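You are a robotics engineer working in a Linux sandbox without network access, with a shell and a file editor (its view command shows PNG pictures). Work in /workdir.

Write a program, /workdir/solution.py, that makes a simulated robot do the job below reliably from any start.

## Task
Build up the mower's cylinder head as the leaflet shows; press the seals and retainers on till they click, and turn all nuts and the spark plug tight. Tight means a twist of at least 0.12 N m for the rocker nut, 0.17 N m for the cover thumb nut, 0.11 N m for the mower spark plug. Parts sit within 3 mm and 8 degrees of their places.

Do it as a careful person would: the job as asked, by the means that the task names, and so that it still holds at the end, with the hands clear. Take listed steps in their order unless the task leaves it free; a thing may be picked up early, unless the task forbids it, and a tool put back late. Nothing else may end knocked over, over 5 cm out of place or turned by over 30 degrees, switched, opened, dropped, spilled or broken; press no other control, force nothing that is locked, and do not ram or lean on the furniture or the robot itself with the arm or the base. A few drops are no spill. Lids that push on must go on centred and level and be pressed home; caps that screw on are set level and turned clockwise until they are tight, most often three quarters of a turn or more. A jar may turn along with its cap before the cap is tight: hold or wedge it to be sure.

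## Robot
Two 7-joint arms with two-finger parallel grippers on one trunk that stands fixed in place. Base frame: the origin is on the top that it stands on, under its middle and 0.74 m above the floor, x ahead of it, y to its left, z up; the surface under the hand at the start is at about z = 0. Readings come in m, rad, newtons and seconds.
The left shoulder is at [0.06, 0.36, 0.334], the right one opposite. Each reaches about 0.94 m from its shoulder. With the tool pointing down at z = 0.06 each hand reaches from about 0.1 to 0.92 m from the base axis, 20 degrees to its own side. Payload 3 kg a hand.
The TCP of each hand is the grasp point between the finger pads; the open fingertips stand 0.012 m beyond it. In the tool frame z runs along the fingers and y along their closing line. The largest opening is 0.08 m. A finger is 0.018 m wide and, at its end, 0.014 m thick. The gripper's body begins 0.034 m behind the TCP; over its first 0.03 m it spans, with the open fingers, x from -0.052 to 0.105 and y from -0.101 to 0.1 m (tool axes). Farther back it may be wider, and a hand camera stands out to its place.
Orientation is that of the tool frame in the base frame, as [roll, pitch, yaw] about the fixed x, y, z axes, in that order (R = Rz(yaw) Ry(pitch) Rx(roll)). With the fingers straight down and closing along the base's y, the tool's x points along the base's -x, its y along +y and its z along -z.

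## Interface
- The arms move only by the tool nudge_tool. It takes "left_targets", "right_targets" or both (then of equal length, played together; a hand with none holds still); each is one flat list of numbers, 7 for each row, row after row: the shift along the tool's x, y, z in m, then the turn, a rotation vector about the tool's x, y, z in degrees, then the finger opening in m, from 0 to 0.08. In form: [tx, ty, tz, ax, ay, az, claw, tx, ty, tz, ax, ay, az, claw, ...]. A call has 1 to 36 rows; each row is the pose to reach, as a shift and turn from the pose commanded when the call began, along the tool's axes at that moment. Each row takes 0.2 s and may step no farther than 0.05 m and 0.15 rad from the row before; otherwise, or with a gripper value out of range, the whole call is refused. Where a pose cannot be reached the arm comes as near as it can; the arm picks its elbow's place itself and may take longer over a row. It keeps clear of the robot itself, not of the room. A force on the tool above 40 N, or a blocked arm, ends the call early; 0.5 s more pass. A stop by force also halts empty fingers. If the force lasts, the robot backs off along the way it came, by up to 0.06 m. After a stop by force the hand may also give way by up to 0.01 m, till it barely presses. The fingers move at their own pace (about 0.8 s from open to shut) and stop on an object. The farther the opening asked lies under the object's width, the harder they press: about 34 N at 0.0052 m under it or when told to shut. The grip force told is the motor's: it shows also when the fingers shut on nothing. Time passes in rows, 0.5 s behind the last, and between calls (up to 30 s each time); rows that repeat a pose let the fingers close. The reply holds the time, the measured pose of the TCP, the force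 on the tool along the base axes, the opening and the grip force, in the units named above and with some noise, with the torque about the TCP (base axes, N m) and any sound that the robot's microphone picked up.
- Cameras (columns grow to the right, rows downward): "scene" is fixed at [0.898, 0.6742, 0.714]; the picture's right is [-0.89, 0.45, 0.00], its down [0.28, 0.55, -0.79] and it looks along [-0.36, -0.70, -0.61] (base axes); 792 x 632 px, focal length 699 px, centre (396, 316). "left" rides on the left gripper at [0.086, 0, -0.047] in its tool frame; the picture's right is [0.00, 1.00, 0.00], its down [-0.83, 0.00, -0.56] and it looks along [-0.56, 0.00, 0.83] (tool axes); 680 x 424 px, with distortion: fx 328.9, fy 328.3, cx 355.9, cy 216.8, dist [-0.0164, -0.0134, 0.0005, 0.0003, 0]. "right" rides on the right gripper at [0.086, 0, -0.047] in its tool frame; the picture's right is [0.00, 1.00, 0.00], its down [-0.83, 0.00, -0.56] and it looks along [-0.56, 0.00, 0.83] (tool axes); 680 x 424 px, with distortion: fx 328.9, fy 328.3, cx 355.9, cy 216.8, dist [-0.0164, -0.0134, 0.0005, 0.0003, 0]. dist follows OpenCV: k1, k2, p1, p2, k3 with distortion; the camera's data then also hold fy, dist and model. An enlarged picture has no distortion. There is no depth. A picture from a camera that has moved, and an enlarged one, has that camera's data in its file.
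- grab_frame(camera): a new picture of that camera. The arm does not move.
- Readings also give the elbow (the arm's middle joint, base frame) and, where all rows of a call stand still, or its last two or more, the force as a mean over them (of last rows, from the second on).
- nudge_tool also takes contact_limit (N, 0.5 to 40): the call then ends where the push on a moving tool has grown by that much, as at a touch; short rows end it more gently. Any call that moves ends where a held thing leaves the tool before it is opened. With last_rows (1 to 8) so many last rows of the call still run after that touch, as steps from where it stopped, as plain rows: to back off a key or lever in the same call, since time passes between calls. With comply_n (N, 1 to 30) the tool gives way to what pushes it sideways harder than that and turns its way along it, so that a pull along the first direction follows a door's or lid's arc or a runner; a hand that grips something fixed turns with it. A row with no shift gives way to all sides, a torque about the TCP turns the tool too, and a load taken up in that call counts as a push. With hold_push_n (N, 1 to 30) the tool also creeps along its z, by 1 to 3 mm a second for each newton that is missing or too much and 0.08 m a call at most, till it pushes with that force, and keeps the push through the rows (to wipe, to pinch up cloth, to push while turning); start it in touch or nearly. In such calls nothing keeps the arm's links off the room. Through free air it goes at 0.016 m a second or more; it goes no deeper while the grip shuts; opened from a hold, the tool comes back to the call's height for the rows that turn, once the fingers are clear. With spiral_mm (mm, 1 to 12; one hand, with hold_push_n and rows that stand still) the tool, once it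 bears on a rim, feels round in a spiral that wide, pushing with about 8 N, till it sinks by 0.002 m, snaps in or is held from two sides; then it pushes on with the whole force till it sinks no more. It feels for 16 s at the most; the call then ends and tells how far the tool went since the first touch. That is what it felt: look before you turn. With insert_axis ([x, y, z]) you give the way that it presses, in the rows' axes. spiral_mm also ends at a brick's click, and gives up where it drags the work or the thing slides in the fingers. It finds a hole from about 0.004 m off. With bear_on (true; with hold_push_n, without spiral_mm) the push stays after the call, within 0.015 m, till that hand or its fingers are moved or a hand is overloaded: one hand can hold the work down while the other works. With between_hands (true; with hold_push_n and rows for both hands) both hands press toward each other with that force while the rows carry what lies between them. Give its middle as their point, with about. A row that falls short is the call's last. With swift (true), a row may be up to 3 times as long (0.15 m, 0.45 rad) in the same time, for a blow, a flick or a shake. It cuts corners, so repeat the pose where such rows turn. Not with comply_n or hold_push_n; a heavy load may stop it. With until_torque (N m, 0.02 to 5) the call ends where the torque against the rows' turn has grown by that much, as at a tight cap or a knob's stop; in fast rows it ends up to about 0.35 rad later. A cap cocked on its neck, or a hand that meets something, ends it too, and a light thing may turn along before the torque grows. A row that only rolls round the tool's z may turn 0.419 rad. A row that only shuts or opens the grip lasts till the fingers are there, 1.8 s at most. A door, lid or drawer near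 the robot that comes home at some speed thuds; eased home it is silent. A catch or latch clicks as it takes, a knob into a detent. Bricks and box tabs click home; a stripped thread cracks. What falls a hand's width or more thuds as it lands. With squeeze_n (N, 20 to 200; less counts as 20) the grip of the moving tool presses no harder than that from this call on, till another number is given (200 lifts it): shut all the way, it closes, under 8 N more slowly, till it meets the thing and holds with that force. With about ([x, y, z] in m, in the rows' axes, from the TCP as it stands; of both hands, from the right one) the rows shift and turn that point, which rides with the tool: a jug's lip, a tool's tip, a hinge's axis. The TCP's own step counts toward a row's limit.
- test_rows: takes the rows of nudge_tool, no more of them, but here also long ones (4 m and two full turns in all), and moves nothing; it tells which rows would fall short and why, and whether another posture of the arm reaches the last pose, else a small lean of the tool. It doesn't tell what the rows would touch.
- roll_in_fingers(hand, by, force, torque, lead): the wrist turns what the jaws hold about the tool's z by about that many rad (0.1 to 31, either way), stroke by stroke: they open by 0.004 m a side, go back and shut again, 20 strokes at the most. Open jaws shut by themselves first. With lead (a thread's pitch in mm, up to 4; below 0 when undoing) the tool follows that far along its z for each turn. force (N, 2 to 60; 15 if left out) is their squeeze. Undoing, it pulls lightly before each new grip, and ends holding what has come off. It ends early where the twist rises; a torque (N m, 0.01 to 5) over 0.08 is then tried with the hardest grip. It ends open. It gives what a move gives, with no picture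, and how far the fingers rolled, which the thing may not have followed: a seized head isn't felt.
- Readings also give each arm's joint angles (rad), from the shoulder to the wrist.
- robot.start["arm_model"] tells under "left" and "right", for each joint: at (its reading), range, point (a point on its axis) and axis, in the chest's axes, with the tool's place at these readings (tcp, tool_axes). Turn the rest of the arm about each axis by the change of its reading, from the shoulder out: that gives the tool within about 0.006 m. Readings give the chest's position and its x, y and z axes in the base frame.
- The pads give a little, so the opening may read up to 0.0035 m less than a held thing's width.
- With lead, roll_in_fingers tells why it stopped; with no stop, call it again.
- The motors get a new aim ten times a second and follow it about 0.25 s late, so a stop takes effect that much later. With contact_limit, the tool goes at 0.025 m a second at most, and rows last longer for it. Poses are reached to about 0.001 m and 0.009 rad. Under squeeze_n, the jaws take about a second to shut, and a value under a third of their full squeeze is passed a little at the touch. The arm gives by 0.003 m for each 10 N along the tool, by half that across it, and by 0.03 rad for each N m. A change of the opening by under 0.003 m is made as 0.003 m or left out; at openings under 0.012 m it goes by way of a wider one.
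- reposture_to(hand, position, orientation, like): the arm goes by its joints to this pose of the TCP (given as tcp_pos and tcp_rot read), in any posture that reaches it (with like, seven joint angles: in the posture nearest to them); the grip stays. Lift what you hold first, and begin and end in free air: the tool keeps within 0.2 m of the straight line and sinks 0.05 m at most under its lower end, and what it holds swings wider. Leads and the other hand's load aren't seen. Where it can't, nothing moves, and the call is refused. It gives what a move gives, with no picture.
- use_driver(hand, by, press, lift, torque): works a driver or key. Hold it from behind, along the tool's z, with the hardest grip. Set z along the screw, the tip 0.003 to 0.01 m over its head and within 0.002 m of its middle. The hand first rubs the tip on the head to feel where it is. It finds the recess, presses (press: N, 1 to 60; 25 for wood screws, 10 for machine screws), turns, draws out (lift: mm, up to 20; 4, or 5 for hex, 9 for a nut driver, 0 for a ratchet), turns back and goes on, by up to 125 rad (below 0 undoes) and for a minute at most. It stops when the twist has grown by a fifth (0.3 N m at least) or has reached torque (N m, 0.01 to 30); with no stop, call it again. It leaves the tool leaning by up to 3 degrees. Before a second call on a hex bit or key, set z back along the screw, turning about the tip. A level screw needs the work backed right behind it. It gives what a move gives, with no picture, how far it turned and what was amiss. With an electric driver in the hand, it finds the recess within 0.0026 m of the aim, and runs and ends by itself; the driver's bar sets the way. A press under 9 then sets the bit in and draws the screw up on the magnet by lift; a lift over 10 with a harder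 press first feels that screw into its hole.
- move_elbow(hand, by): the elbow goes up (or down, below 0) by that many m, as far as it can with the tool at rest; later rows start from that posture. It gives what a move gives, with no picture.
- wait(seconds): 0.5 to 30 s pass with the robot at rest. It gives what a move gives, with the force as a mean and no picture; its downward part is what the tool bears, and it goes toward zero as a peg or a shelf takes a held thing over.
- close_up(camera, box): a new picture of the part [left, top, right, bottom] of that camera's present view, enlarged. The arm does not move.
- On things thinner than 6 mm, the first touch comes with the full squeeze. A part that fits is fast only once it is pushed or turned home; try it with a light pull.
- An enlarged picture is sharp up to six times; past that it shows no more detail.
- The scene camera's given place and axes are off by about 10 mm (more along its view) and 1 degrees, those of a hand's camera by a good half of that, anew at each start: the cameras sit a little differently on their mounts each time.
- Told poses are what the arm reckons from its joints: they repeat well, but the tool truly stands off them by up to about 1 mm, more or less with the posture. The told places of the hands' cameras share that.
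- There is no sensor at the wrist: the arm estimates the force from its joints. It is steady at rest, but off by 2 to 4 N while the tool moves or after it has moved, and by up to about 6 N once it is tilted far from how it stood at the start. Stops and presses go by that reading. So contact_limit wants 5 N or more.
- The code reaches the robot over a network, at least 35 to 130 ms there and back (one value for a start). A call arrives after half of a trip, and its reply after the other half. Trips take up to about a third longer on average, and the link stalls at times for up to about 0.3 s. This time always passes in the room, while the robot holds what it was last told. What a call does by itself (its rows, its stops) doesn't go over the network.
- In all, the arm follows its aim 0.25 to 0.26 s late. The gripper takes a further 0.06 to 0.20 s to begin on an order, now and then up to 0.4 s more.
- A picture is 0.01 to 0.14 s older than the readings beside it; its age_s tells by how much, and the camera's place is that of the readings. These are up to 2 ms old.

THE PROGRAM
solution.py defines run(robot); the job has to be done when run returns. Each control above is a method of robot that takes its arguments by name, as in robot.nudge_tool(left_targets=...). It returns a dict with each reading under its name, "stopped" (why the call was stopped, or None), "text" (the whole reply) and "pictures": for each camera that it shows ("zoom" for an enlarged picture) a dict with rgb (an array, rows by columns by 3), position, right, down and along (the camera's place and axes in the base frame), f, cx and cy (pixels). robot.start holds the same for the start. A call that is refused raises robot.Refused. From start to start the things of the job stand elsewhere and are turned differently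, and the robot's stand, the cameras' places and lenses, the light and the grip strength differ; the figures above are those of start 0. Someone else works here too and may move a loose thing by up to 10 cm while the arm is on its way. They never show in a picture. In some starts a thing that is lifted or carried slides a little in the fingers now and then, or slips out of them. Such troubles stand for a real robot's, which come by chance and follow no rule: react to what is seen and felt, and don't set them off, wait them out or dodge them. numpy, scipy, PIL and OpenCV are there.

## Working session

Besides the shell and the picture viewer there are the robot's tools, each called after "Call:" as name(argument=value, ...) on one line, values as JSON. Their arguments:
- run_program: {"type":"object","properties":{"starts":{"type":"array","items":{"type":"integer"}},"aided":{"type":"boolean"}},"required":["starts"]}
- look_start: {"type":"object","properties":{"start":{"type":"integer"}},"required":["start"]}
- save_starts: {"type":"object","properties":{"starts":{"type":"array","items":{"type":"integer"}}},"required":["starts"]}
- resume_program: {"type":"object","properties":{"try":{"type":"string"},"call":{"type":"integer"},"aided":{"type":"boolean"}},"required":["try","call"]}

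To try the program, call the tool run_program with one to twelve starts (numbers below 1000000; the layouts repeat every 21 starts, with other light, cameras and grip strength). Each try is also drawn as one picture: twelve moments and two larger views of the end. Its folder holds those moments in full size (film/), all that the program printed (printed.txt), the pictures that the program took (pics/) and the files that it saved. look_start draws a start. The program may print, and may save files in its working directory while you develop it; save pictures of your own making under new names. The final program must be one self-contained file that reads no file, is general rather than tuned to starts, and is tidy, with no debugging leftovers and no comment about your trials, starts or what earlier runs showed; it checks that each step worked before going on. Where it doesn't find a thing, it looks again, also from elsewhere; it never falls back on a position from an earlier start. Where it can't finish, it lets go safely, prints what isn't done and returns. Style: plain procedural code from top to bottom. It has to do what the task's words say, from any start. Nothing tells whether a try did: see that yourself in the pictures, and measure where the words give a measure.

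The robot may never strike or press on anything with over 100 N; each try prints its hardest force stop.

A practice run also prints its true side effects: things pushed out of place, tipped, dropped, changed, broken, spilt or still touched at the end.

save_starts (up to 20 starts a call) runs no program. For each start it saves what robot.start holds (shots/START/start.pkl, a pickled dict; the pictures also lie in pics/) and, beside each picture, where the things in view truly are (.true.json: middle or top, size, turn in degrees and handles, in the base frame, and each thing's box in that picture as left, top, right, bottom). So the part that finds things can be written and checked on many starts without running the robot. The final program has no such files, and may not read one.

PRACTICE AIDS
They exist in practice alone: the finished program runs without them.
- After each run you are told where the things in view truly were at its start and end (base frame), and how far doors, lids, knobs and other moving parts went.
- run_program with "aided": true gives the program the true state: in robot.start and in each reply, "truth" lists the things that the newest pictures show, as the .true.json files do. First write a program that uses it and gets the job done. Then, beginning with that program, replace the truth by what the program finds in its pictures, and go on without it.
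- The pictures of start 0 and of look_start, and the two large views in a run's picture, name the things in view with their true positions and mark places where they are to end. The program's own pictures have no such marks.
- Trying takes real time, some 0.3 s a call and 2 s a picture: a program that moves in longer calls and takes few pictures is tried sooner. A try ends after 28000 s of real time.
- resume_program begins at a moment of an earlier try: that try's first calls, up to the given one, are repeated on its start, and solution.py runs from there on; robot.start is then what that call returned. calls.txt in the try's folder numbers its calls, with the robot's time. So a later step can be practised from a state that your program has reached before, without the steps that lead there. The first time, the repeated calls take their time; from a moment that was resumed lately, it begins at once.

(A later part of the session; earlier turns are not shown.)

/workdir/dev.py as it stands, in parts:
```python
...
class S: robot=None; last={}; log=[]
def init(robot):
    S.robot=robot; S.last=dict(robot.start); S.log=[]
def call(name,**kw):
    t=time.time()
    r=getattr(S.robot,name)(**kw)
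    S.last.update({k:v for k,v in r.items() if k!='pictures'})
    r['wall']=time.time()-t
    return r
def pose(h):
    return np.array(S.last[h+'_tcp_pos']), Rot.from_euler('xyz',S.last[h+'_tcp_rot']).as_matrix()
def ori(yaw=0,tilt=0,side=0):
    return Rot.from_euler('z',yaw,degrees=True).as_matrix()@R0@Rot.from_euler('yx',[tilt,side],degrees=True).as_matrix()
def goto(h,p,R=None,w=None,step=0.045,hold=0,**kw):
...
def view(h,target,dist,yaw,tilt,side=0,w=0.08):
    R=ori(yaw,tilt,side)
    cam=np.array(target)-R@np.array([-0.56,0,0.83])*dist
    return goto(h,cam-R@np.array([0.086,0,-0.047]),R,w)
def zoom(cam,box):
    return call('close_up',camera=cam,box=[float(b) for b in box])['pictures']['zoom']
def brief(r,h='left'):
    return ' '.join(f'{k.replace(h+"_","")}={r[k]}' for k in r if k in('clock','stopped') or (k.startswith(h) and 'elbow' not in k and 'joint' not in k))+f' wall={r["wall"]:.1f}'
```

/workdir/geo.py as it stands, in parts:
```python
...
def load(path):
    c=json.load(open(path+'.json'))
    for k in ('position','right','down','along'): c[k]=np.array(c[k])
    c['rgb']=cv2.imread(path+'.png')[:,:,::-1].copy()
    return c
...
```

View /workdir/pics/a.png

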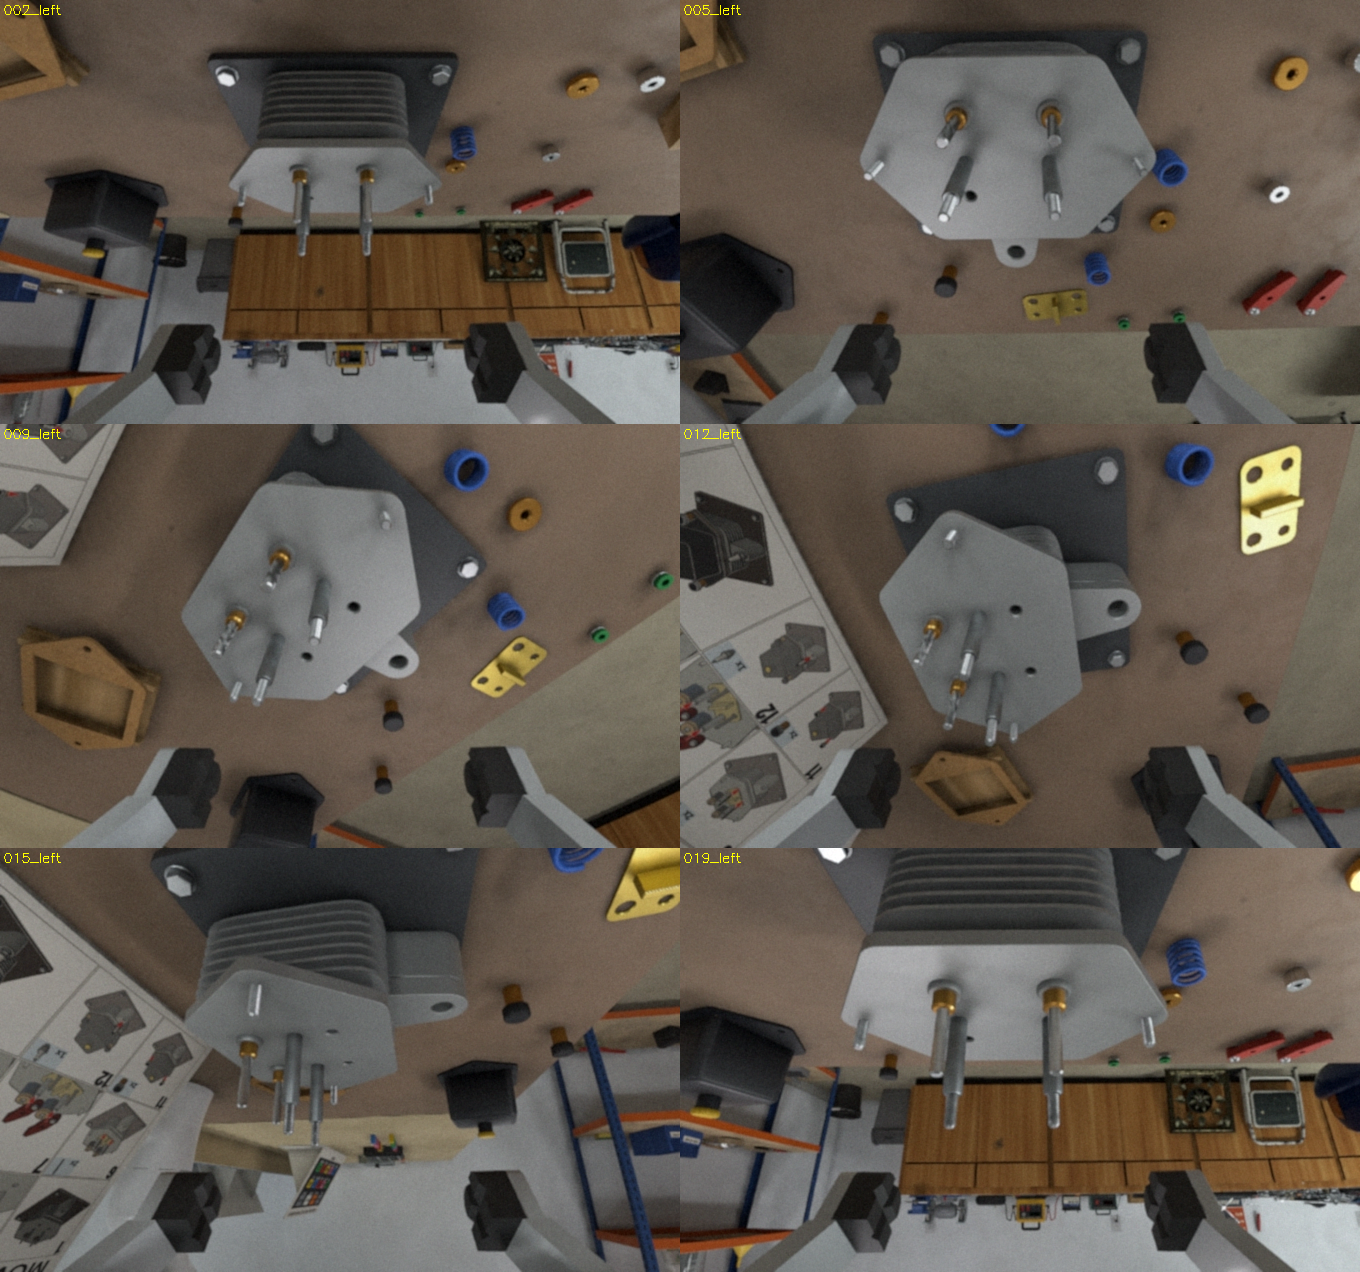

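View /workdir/pics/b.png

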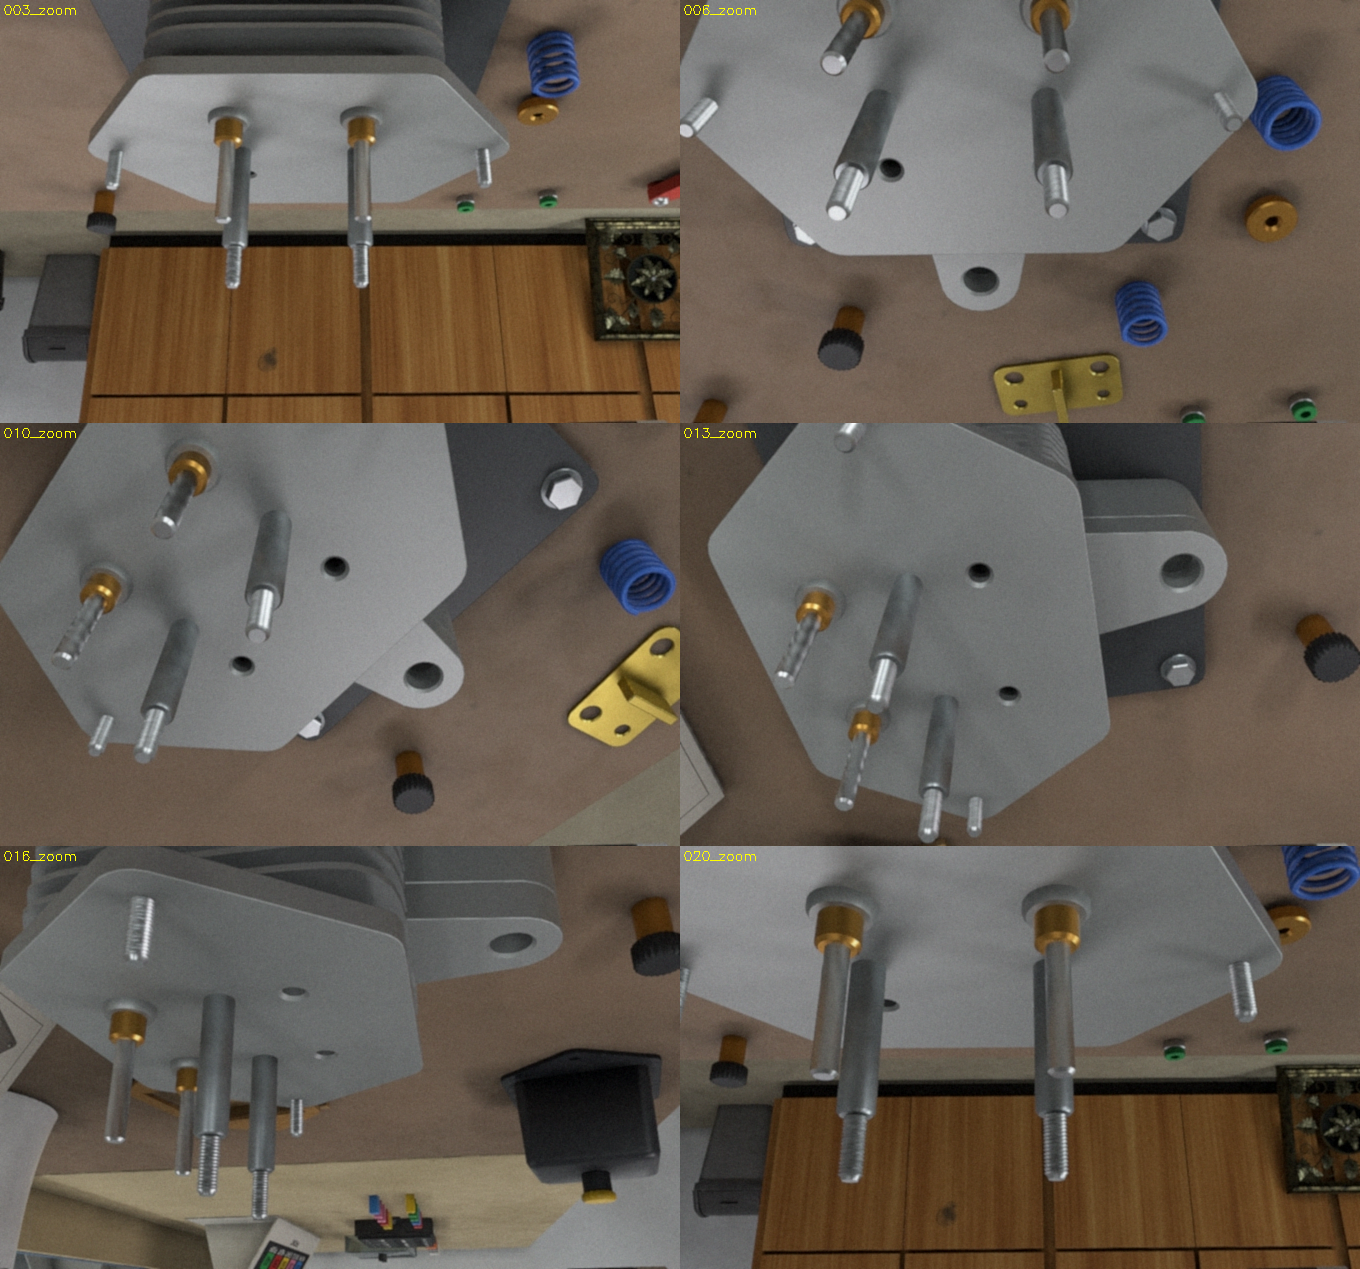

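```bash
cd /workdir; sed -n 21p runs/003_start0/printed.txt | cut -c300-900; cat >> dev.py <<'EOF'
def snap(h,box=None,tag=''):
    p=call('grab_frame',camera=h)['pictures'][h] if box is None else zoom(h,box)
    p=dict(p); p['tcp'],p['R']=pose(h); p['tag']=tag; p['hand']=h; p['w']=S.last[h+'_gripper_width']; p['q']=S.last[h+'_joint angles']
    S.log.append(p); return p
def box(c,v,k): return [c-340/k,v-212/k,c+340/k,v+212/k]
def settle(t=0.5): return call('wait',seconds=t)
def save(): pickle.dump(S.log,open('log.pkl','wb'))
EOF
cat > solution.py <<'EOF'
import sys; sys.path.insert(0,'/workdir')
from dev import *
def run(robot):
    init(robot)
    h='left'
    T=[0.445,-0.048,0.1]
    for dist,yaw,tilt,side in [(0.26,0,34,0),(0.22,40,15,0),(0.22,0,0,0),(0.22,-45,10,0),(0.22,-90,0,0),(0.26,-90,34,0),(0.22,-135,10,0),(0.22,-180,0,0),(0.22,-200,-10,0),(0.24,-90,-15,0)]:
        r=view(h,T,dist,yaw,tilt,side); print(dist,yaw,tilt,brief(r), r['left_joint angles'])
        r=settle(); print(brief(r))
        snap(h,None,'head'); snap(h,box(356,217,2),'head')
    goto(h,[0.5,0.1,0.25],ori(-45))
    for w in (0.08,0.04,0.015,0.0):
        goto(h,[0.5,0.1,0.25],ori(0),w,hold=4); settle(); snap(h,box(356,318,2),'fingers')
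    snap(h,box(356,370,4),'fingers')
    for name,T in [('seal',[0.66,0.133,0.006]),('spring',[0.571,0.022,0.015]),('plate',[0.642,-0.02,0.01]),('ret',[0.515,0.083,0.005]),('nut',[0.482,0.183,0.008]),('rocker',[0.619,0.23,0.01]),('rack',[0.39,0.324,0.06])]:
        for dist,yaw,tilt in [(0.2,0,30),(0.19,-70,-20)] if name!='rack' else [(0.26,-90,30),(0.24,-170,-10),(0.24,-90,-10)]:
            r=view(h,T,dist,yaw,tilt); print(name,dist,yaw,tilt,brief(r), r['left_joint angles']); settle()
            snap(h,box(356,217,dict(plate=3.5,rocker=3.5,rack=1.8).get(name,6)),name)
    goto(h,[0.5,0.3,0.3],ori(0))
    h='right'
    for name,T,k in [('cover',[0.598,-0.407,0.05],2),('gasket',[0.311,-0.337,0.018],2),('thumb',[0.66,-0.236,0.016],6),('head',[0.445,-0.048,0.1],2)]:
        for dist,yaw,tilt in [(0.26,0,25),(0.24,60,0),(0.24,120,-15),(0.26,170,20)]:
            r=view(h,T,dist,yaw,tilt); print(name,dist,yaw,tilt,brief(r,h), r[h+'_joint angles']); settle()
            snap(h,box(356,217,k),name)
    save()
EOF
```

```text
(no output)
```

Call:
run_program(starts=[0])

```text
start 0: the program ran to its end; ended at 167 s after 148 calls; force stops 0; side effects: none; picture: runs/004_start0/film.png
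truly, at the start (base frame, m): valve spring middle [0.571, 0.022, 0.015], turned 83.0 degrees; pushrod middle [0.403, 0.285, 0.055], turned 108.0 degrees; rocker arm middle [0.619, 0.23, 0.01], turned 62.0 degrees; valve spring middle [0.453, 0.072, 0.015], turned 70.0 degrees; pushrod middle [0.39, 0.324, 0.055], turned 108.0 degrees; rocker arm middle [0.621, 0.295, 0.01], turned 77.0 degrees; guide plate middle [0.642, -0.02, 0.01], turned 99.0 degrees; cork gasket middle [0.311, -0.337, 0.018], turned 101.0 degrees; rocker cover middle [0.598, -0.407, 0.049], turned 104.0 degrees; stem seal middle [0.66, 0.133, 0.006], turned 95.0 degrees; spring retainer middle [0.377, 0.154, 0.005], turned 66.0 degrees; rocker nut middle [0.365, 0.206, 0.008], turned 77.0 degrees; cover thumb nut middle [0.66, -0.236, 0.016], turned 109.0 degrees; stem seal middle [0.671, 0.066, 0.006], turned 78.0 degrees; spring retainer middle [0.515, 0.083, 0.005], turned 119.0 degrees; rocker nut middle [0.482, 0.183, 0.008], turned 67.0 degrees
truly, at the end (base frame, m): valve spring middle [0.571, 0.022, 0.015], turned 83.0 degrees; pushrod middle [0.403, 0.285, 0.055], turned 108.0 degrees; rocker arm middle [0.619, 0.23, 0.01], turned 62.0 degrees; valve spring middle [0.453, 0.072, 0.015], turned 70.0 degrees; pushrod middle [0.39, 0.324, 0.055], turned 108.0 degrees; rocker arm middle [0.621, 0.295, 0.01], turned 77.0 degrees; guide plate middle [0.642, -0.02, 0.01], turned 99.0 degrees; cork gasket middle [0.311, -0.337, 0.018], turned 101.0 degrees; rocker cover middle [0.598, -0.407, 0.049], turned 104.0 degrees; stem seal middle [0.66, 0.133, 0.006], turned 95.0 degrees; spring retainer middle [0.377, 0.154, 0.005], turned 66.0 degrees; rocker nut middle [0.365, 0.206,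 0.008], turned 77.0 degrees; cover thumb nut middle [0.66, -0.236, 0.016], turned 109.0 degrees; stem seal middle [0.671, 0.066, 0.006], turned 78.0 degrees; spring retainer middle [0.515, 0.083, 0.005], turned 119.0 degrees; rocker nut middle [0.482, 0.183, 0.008], turned 67.0 degrees
-0.461, 0.939, 2.875, 0.737, 0.902, -2.899]
gasket 0.26 170 20 stopped=None clock=133.6 tcp_pos=[0.3335, -0.3771, 0.1732] tcp_rot=[-3.076, -0.023, -0.647] ft_force=[0.4, 0.8, 2.3] moment=[-0.25, 0.01, -0.08] gripper_width=0.0801 grasp_force=0.0 right hand out of reach, approached as far as the arm can=row 4 (row 4: the arm would meet the robot's body; short by 0.004 m and 0.035 rad) wall=1.5 [-0.948, -1.114, 1.183, 3.033, 1.213, 1.148, -3.365]
thumb 0.26 0 25 stopped=None clock=139.1 tcp_pos=[0.6765, -0.2352, 0.1942] tcp_rot=[-3.135, -0.441, 3.138] ft_force=[0.3, -1.7, 0.7] moment=[-0.11, 0.1, -0.04] gripper_width=0.0801 grasp_force=0.1 wall=4.5 [-2.169, -1.29, 1.696, 1.326, 1.114, 1.934, -0.353]
thumb 0.24 60 0 stopped=None clock=142.6 tcp_pos=[0.6368, -0.2781, 0.1679] tcp_rot=[-3.14, 0.003, -2.096] ft_force=[0.3, 0.2, 1.6] moment=[0.03, -0.04, 0.11] gripper_width=0.0801 grasp_force=0.1 wall=2.7 [-1.78, -1.239, 1.651, 1.995, 1.3, 1.367, -1.639]
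thumb 0.24 120 -15 stopped=None clock=146.1 tcp_pos=[0.702, -0.31, 0.1508] tcp_rot=[3.141, 0.262, -1.042] ft_force=[1.1, 0.8, 1.5] moment=[-0.23, 0.14, 0.11] gripper_width=0.0801 grasp_force=0.1 wall=2.3 [-2.201, -1.143, 1.847, 1.637, 1.264, 1.527, -2.693]
thumb 0.26 170 20 stopped=None clock=149.4 tcp_pos=[0.6578, -0.2354, 0.1943] tcp_rot=[3.14, -0.353, -0.176] ft_force=[-0.9, 0.6, 1.8] moment=[-0.23, -0.13, 0.07] gripper_width=0.0801 grasp_force=0.1 wall=2.4 [-1.602, -1.166, 1.688, 2.105, 1.401, 0.942, -3.52]
head 0.26 0 25 stopped=None clock=155.6 tcp_pos=[0.4621, -0.0483, 0.2791] tcp_rot=[-3.142, -0.438, -3.14] ft_force=[1.3, -1.0, 2.9] moment=[0.13, -0.04, -0.22] gripper_width=0.0801 grasp_force=0.1 wall=5.3 [-1.4, -1.346, 1.34, 1.861, 1.201, 2.15, -0.199]
head 0.24 60 0 stopped=None clock=159.6 tcp_pos=[0.4211, -0.0899, 0.252] tcp_rot=[3.14, 0.005, -2.098] ft_force=[0.8, 0.2, 2.4] moment=[-0.11, 0.25, 0.01] gripper_width=0.0801 grasp_force=0.1 wall=3.1 [-0.827, -0.991, 1.332, 2.414, 1.016, 1.29, -1.133]
head 0.24 120 -15 stopped=None clock=162.9 tcp_pos=[0.4873, -0.1218, 0.2347] tcp_rot=[3.138, 0.261, -1.042] ft_force=[1.1, 0.4, 1.6] moment=[-0.2, 0.12, 0.04] gripper_width=0.0801 grasp_force=0.0 wall=2.3 [-1.154, -0.557, 1.506, 2.307, 0.913, 1.157, -2.286]
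head 0.26 170 20 stopped=None clock=166.3 tcp_pos=[0.4438, -0.048, 0.2789] tcp_rot=[3.14, -0.351, -0.173] ft_force=[-0.3, -1.4, 0.6] moment=[-0.02, 0.0, -0.04] gripper_width=0.0801 grasp_force=0.0 wall=2.3 [-0.644, -0.81, 1.36, 2.443, 0.757, 0.796, -2.758]
```

```bash
cd /workdir; grep -v '^stopped' runs/004_start0/printed.txt | sed 's/ft_force.*grasp_force=[0-9.]*//' | cut -c1-250| head -34; head -8 runs/004_start0/printed.txt | cut -c1-200; cat > showlog.py <<'EOF'
import sys,pickle,cv2,numpy as np
L=pickle.load(open(sys.argv[1]+'/log.pkl','rb'))
idx=eval(sys.argv[3]); cols=int(sys.argv[4]) if len(sys.argv)>4 else 2; sc=float(sys.argv[5]) if len(sys.argv)>5 else 1
ims=[]
for i in idx:
    im=np.ascontiguousarray(L[i]['rgb'][:,:,::-1]); im=cv2.resize(im,None,fx=sc,fy=sc,interpolation=cv2.INTER_AREA); cv2.putText(im,f"{i} {L[i]['tag']}",(3,14),0,0.5,(0,255,255),1); ims.append(im)
h=max(i.shape[0] for i in ims); w=max(i.shape[1] for i in ims)
M=np.zeros((-(-len(ims)//cols)*h,cols*w,3),np.uint8)
for k,i in enumerate(ims): M[k//cols*h:k//cols*h+i.shape[0],k%cols*w:k%cols*w+i.shape[1]]=i
cv2.imwrite(sys.argv[2],M)
EOF
python3 showlog.py runs/004_start0 pics/a.png "[1,3,9,11,13,15]"; python3 showlog.py runs/004_start0 pics/b.png "range(20,26)"
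```

```text
0.26 0 34 stopped=None clock=1.6 tcp_pos=[0.4894, -0.0483, 0.2739] tcp_rot=[-3.14, -0.594, 3.141]  wall=1.6 [0.471, 0.492, 0.211, 1.529, 0.262, 1.602, 0.627]
0.22 40 15 stopped=None clock=4.6 tcp_pos=[0.4444, -0.0482, 0.2404] tcp_rot=[-3.142, -0.257, -2.442]  wall=1.7 [0.59, 0.166, 0.166, 2.11, 0.288, 0.92, 1.274]
0.22 0 0 stopped=None clock=7.6 tcp_pos=[0.408, -0.0479, 0.2361] tcp_rot=[3.138, 0.0, -3.141]  wall=1.5 [0.644, 0.089, 0.223, 2.225, -0.03, 0.833, 0.885]
0.22 -45 10 stopped=None clock=10.7 tcp_pos=[0.4353, -0.0389, 0.2399] tcp_rot=[-3.136, -0.176, 2.349]  wall=1.4 [0.571, 0.202, 0.253, 2.03, -0.045, 1.091, 0.056]
0.22 -90 0 stopped=None clock=13.8 tcp_pos=[0.4448, -0.0116, 0.2352] tcp_rot=[3.138, -0.002, 1.569]  wall=1.8 [0.482, 0.087, 0.29, 2.232, -0.038, 0.826, -0.775]
0.26 -90 34 stopped=None clock=16.8 tcp_pos=[0.445, -0.0924, 0.2736] tcp_rot=[-3.142, -0.588, 1.573]  wall=1.6 [0.745, 0.522, 0.297, 1.485, -0.431, 1.684, -0.457]
0.22 -135 10 stopped=None clock=20.0 tcp_pos=[0.4535, -0.0387, 0.241] tcp_rot=[-3.14, -0.176, 0.78]  wall=2.2 [0.452, 0.162, 0.391, 2.122, -0.304, 0.901, -1.328]
0.22 -180 0 stopped=None clock=23.1 tcp_pos=[0.4827, -0.0479, 0.2357] tcp_rot=[3.141, 0.0, -0.005]  wall=2.1 [0.311, 0.253, 0.476, 2.033, -0.148, 0.888, -2.278]
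0.22 -200 -10 stopped=None clock=25.6 tcp_pos=[0.5009, -0.0687, 0.2272] tcp_rot=[3.138, 0.174, -0.351]  wall=1.4 [0.326, 0.436, 0.483, 1.777, -0.134, 1.134, -2.641]
0.24 -90 -15 stopped=None clock=30.2 tcp_pos=[0.4446, 0.0378, 0.2346] tcp_rot=[3.14, 0.259, 1.578]  wall=3.9 [0.264, -0.059, 0.401, 2.456, 0.394, 0.614, -1.206]
seal 0.2 0 30 stopped=None clock=47.2 tcp_pos=[0.6966, 0.1335, 0.1207] tcp_rot=[-3.14, -0.525, -3.138]  wall=2.3 [0.161, 1.044, 0.246, 0.969, -0.04, 1.642, 0.353]
seal 0.19 -70 -20 stopped=None clock=51.2 tcp_pos=[0.641, 0.1875, 0.1041] tcp_rot=[-3.141, 0.345, 1.915]  wall=3.2 [-0.419, 0.59, 0.654, 2.143, -0.112, 0.353, -1.004]
spring 0.2 0 30 stopped=None clock=55.2 tcp_pos=[0.6074, 0.0216, 0.1303] tcp_rot=[3.129, -0.522, -3.135]  wall=3.1 [0.278, 0.846, 0.291, 1.319, 0.028, 1.461, 0.52]
spring 0.19 -70 -20 stopped=None clock=59.1 tcp_pos=[0.5517, 0.0743, 0.1128] tcp_rot=[3.14, 0.353, 1.922]  wall=2.9 [-0.199, 0.469, 0.658, 2.328, -0.103, 0.192, -0.749]
plate 0.2 0 30 stopped=None clock=63.2 tcp_pos=[0.6719, -0.0141, 0.1251] tcp_rot=[-3.107, -0.475, 3.063]  left hand out of reach, approached as far as the arm can=row 11 (row 11: the arm is stretched; short by 0.01 m and 0.087 rad) wall=3.7 [0.415, 1
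plate 0.19 -70 -20 stopped=None clock=67.1 tcp_pos=[0.6231, 0.0334, 0.1077] tcp_rot=[3.131, 0.351, 1.914]  wall=3.3 [-0.049, 0.637, 0.548, 2.019, -0.188, 0.319, -0.686]
ret 0.2 0 30 stopped=None clock=71.0 tcp_pos=[0.5521, 0.0834, 0.1214] tcp_rot=[-3.142, -0.528, -3.14]  wall=3.3 [0.208, 0.614, 0.269, 1.744, 0.079, 1.278, 0.428]
ret 0.19 -70 -20 stopped=None clock=75.0 tcp_pos=[0.4958, 0.1365, 0.1019] tcp_rot=[3.131, 0.353, 1.913]  wall=2.8 [-0.38, 0.353, 0.792, 2.58, 0.182, 0.072, -1.054]
nut 0.2 0 30 stopped=None clock=78.9 tcp_pos=[0.5189, 0.1828, 0.1236] tcp_rot=[-3.14, -0.524, -3.138]  wall=3.0 [0.068, 0.433, 0.257, 2.032, 0.063, 1.189, 0.293]
nut 0.19 -70 -20 stopped=None clock=82.9 tcp_pos=[0.4619, 0.2375, 0.1053] tcp_rot=[3.136, 0.349, 1.92]  wall=2.6 [-0.393, 0.134, 0.726, 2.693, 0.972, 0.22, -1.843]
rocker 0.2 0 30 stopped=None clock=86.8 tcp_pos=[0.6565, 0.2297, 0.1252] tcp_rot=[-3.138, -0.531, 3.138]  wall=2.8 [0.108, 0.763, 0.099, 1.438, 0.033, 1.464, 0.183]
rocker 0.19 -70 -20 stopped=None clock=90.8 tcp_pos=[0.5989, 0.2832, 0.1072] tcp_rot=[3.136, 0.349, 1.918]  wall=2.9 [-0.494, 0.407, 0.588, 2.334, 0.3, 0.339, -1.461]
rack 0.26 -90 30 stopped=None clock=93.9 tcp_pos=[0.3904, 0.2921, 0.2359] tcp_rot=[3.133, -0.52, 1.574]  wall=2.1 [-0.176, -0.464, 0.611, 2.756, -0.278, 0.976, -1.031]
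rack 0.24 -170 -10 stopped=None clock=98.0 tcp_pos=[0.4627, 0.3365, 0.2014] tcp_rot=[3.138, 0.176, 0.173]  wall=2.8 [0.075, -0.133, -0.031, 2.566, 0.047, 0.881, -2.958]
rack 0.24 -90 -10 stopped=None clock=101.7 tcp_pos=[0.3896, 0.398, 0.2017] tcp_rot=[-3.138, 0.171, 1.576]  wall=2.4 [-0.171, -0.426, 0.002, 2.882, 0.253, 0.735, -1.929]
cover 0.26 0 25 stopped=None clock=107.2 tcp_pos=[0.6151, -0.4074, 0.228] tcp_rot=[3.14, -0.442, -3.138]  wall=1.9 [-0.073, 0.4, -0.002, 1.749, -0.031, 1.433, -0.066]
cover 0.24 60 0 stopped=None clock=110.8 tcp_pos=[0.5743, -0.449, 0.2022] tcp_rot=[-3.136, -0.002, -2.095]  wall=2.3 [-0.229, 0.106, 0.058, 2.304, -0.014, 0.728, -1.208]
cover 0.24 120 -15 stopped=None clock=114.1 tcp_pos=[0.641, -0.4814, 0.1846] tcp_rot=[-3.14, 0.269, -1.044]  wall=2.0 [-0.412, 0.414, 0.171, 1.878, 0.141, 1.049, -2.429]
cover 0.26 170 20 stopped=None clock=117.5 tcp_pos=[0.5956, -0.4064, 0.2295] tcp_rot=[3.14, -0.351, -0.164]  wall=2.2 [-0.356, 0.01, 0.265, 2.478, -0.101, 0.304, -2.978]
gasket 0.26 0 25 stopped=None clock=123.6 tcp_pos=[0.3291, -0.3368, 0.1964] tcp_rot=[-3.142, -0.429, 3.14]  wall=4.7 [-0.391, -0.412, 0.485, 2.796, 0.213, 1.161, -0.11]
gasket 0.24 60 0 stopped=None clock=126.9 tcp_pos=[0.2997, -0.3663, 0.1783] tcp_rot=[3.091, -0.132, -2.405]  right hand out of reach, approached as far as the arm can=row 7 (row 7: the arm would meet the robot's body; short by 0.005 m and 0.087 rad) 
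gasket 0.24 120 -15 stopped=None clock=130.9 tcp_pos=[0.3534, -0.412, 0.152] tcp_rot=[-3.14, 0.26, -1.045]  wall=2.8 [-1.087, -0.461, 0.939, 2.875, 0.737, 0.902, -2.899]
gasket 0.26 170 20 stopped=None clock=133.6 tcp_pos=[0.3335, -0.3771, 0.1732] tcp_rot=[-3.076, -0.023, -0.647]  right hand out of reach, approached as far as the arm can=row 4 (row 4: the arm would meet the robot's body; short by 0.004 m and 0.035 ra
thumb 0.26 0 25 stopped=None clock=139.1 tcp_pos=[0.6765, -0.2352, 0.1942] tcp_rot=[-3.135, -0.441, 3.138]  wall=4.5 [-2.169, -1.29, 1.696, 1.326, 1.114, 1.934, -0.353]
0.26 0 34 stopped=None clock=1.6 tcp_pos=[0.4894, -0.0483, 0.2739] tcp_rot=[-3.14, -0.594, 3.141] ft_force=[1.1, -1.5, 0.1] moment=[0.43, 0.25, 0.11] gripper_width=0.0801 grasp_force=0.1 wall=1.6 [0.4
stopped=None clock=2.6 tcp_pos=[0.4897, -0.0478, 0.2737] tcp_rot=[-3.138, -0.594, 3.141] ft_force=[0.9, -1.4, 0.0] mean force=[0.94, -1.38, -0.04] moment=[0.42, 0.25, 0.1] gripper_width=0.0801 grasp_f
0.22 40 15 stopped=None clock=4.6 tcp_pos=[0.4444, -0.0482, 0.2404] tcp_rot=[-3.142, -0.257, -2.442] ft_force=[0.1, 0.0, -1.3] moment=[0.1, 0.03, 0.07] gripper_width=0.0801 grasp_force=0.1 wall=1.7 [0
stopped=None clock=5.7 tcp_pos=[0.4445, -0.0487, 0.2402] tcp_rot=[3.142, -0.257, -2.445] ft_force=[0.2, 0.5, -1.5] mean force=[0.21, 0.49, -1.52] moment=[0.03, 0.1, 0.11] gripper_width=0.0801 grasp_fo
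0.22 0 0 stopped=None clock=7.6 tcp_pos=[0.408, -0.0479, 0.2361] tcp_rot=[3.138, 0.0, -3.141] ft_force=[-1.0, -0.2, -0.1] moment=[0.13, -0.09, 0.14] gripper_width=0.0801 grasp_force=0.0 wall=1.5 [0.64
stopped=None clock=8.7 tcp_pos=[0.4081, -0.0481, 0.2356] tcp_rot=[3.138, -0.002, -3.14] ft_force=[-1.2, -0.1, -0.7] mean force=[-1.18, -0.06, -0.74] moment=[0.19, -0.16, 0.09] gripper_width=0.0801 gra
0.22 -45 10 stopped=None clock=10.7 tcp_pos=[0.4353, -0.0389, 0.2399] tcp_rot=[-3.136, -0.176, 2.349] ft_force=[-1.7, -0.4, 0.3] moment=[0.22, -0.18, 0.13] gripper_width=0.0801 grasp_force=0.0 wall=1.
stopped=None clock=11.8 tcp_pos=[0.4358, -0.0383, 0.2401] tcp_rot=[-3.137, -0.174, 2.353] ft_force=[-1.6, -0.5, 0.5] mean force=[-1.52, -0.5, 0.61] moment=[0.32, -0.22, 0.1] gripper_width=0.0801 grasp
```

View /workdir/pics/a.png

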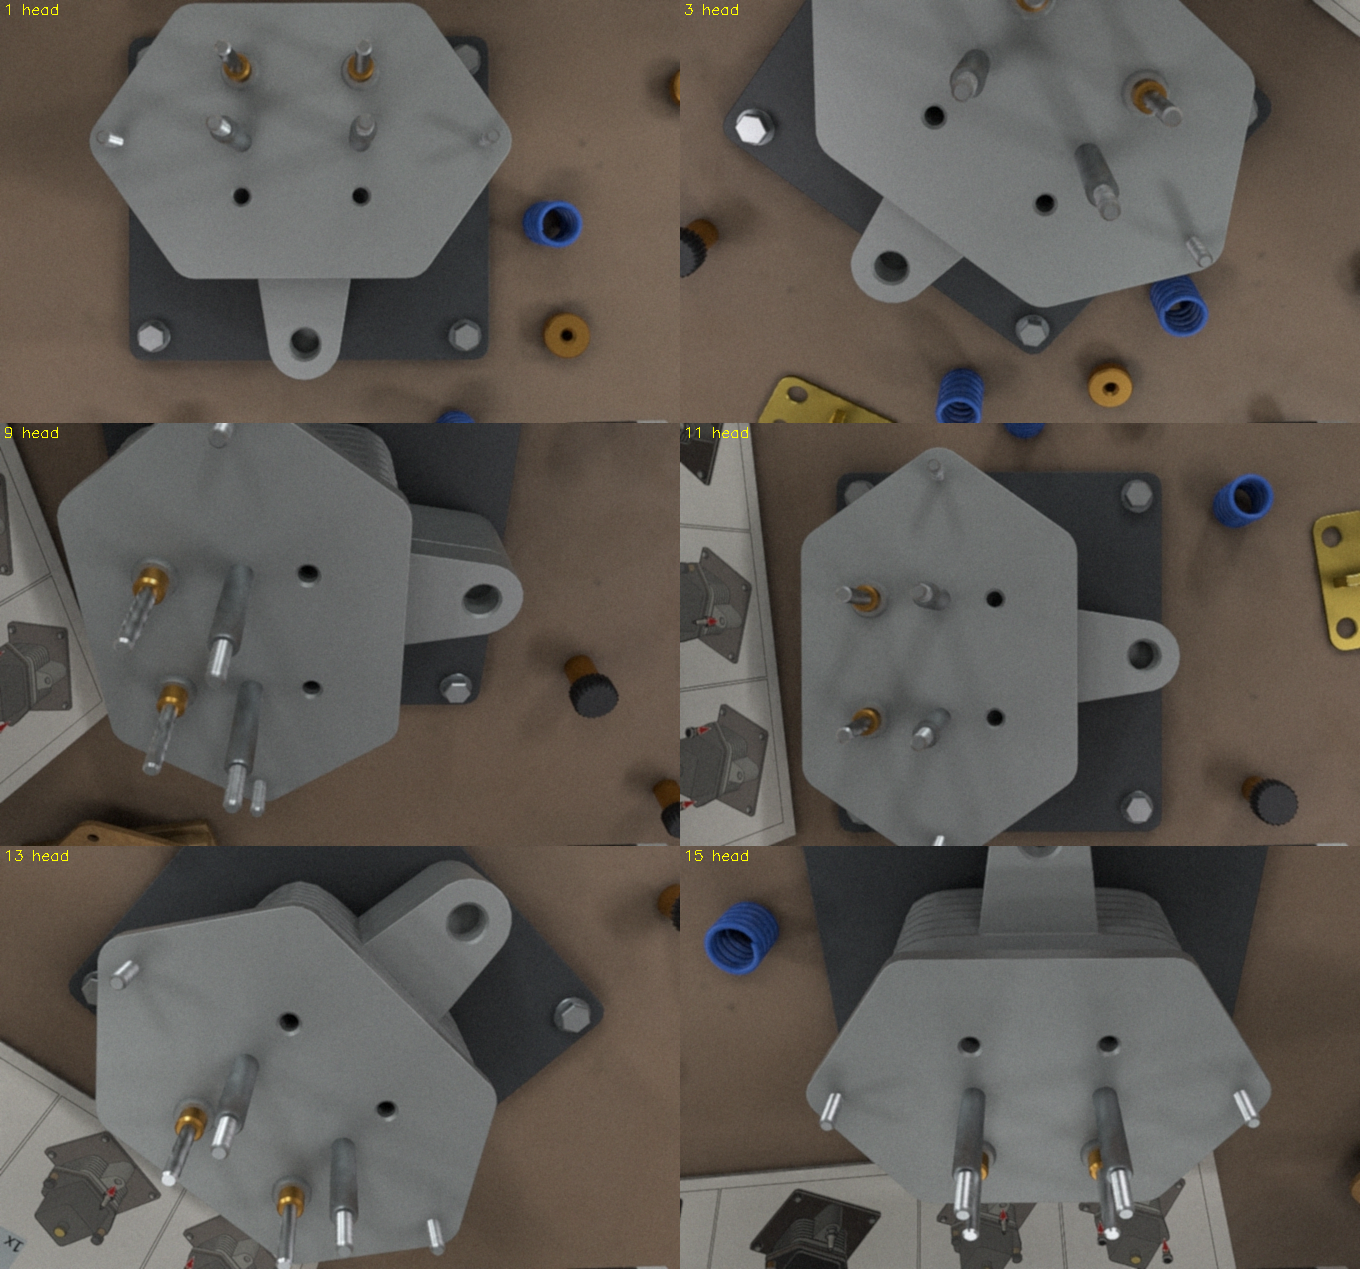

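View /workdir/pics/b.png

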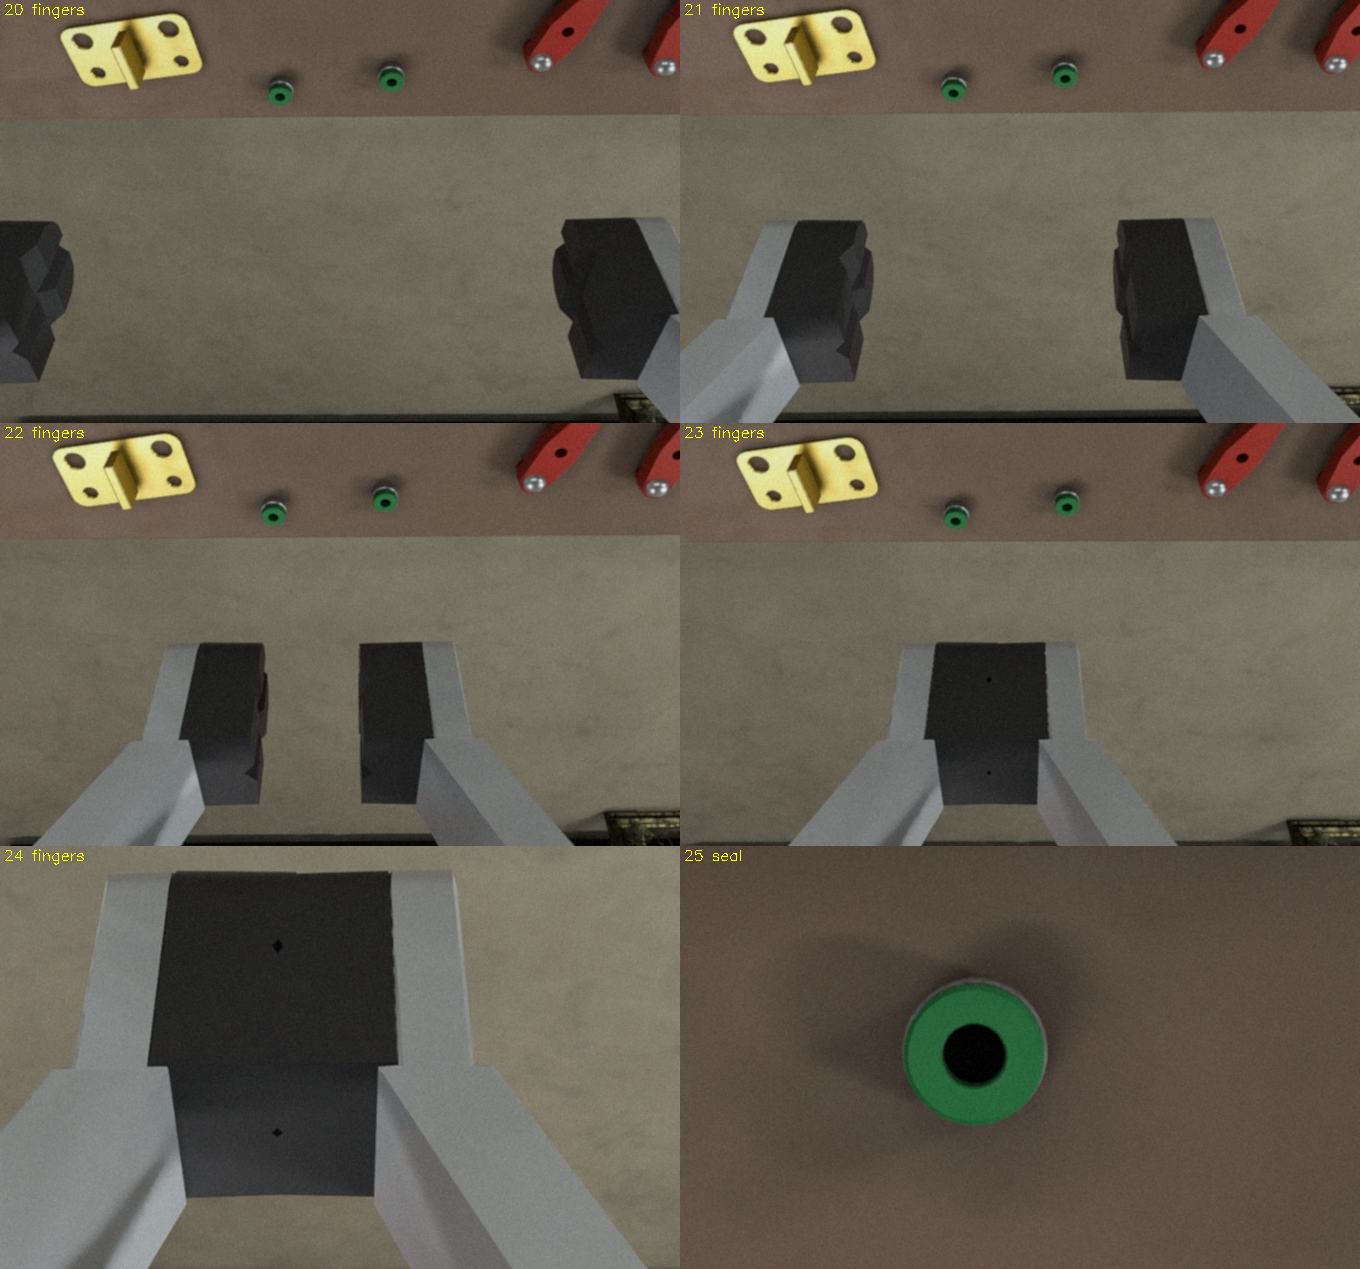

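```bash
cd /workdir; python3 showlog.py runs/004_start0 pics/a.png "range(26,37)" 3 0.8; python3 showlog.py runs/004_start0 pics/b.png "range(37,52)" 3 0.8
```

```text
(no output)
```

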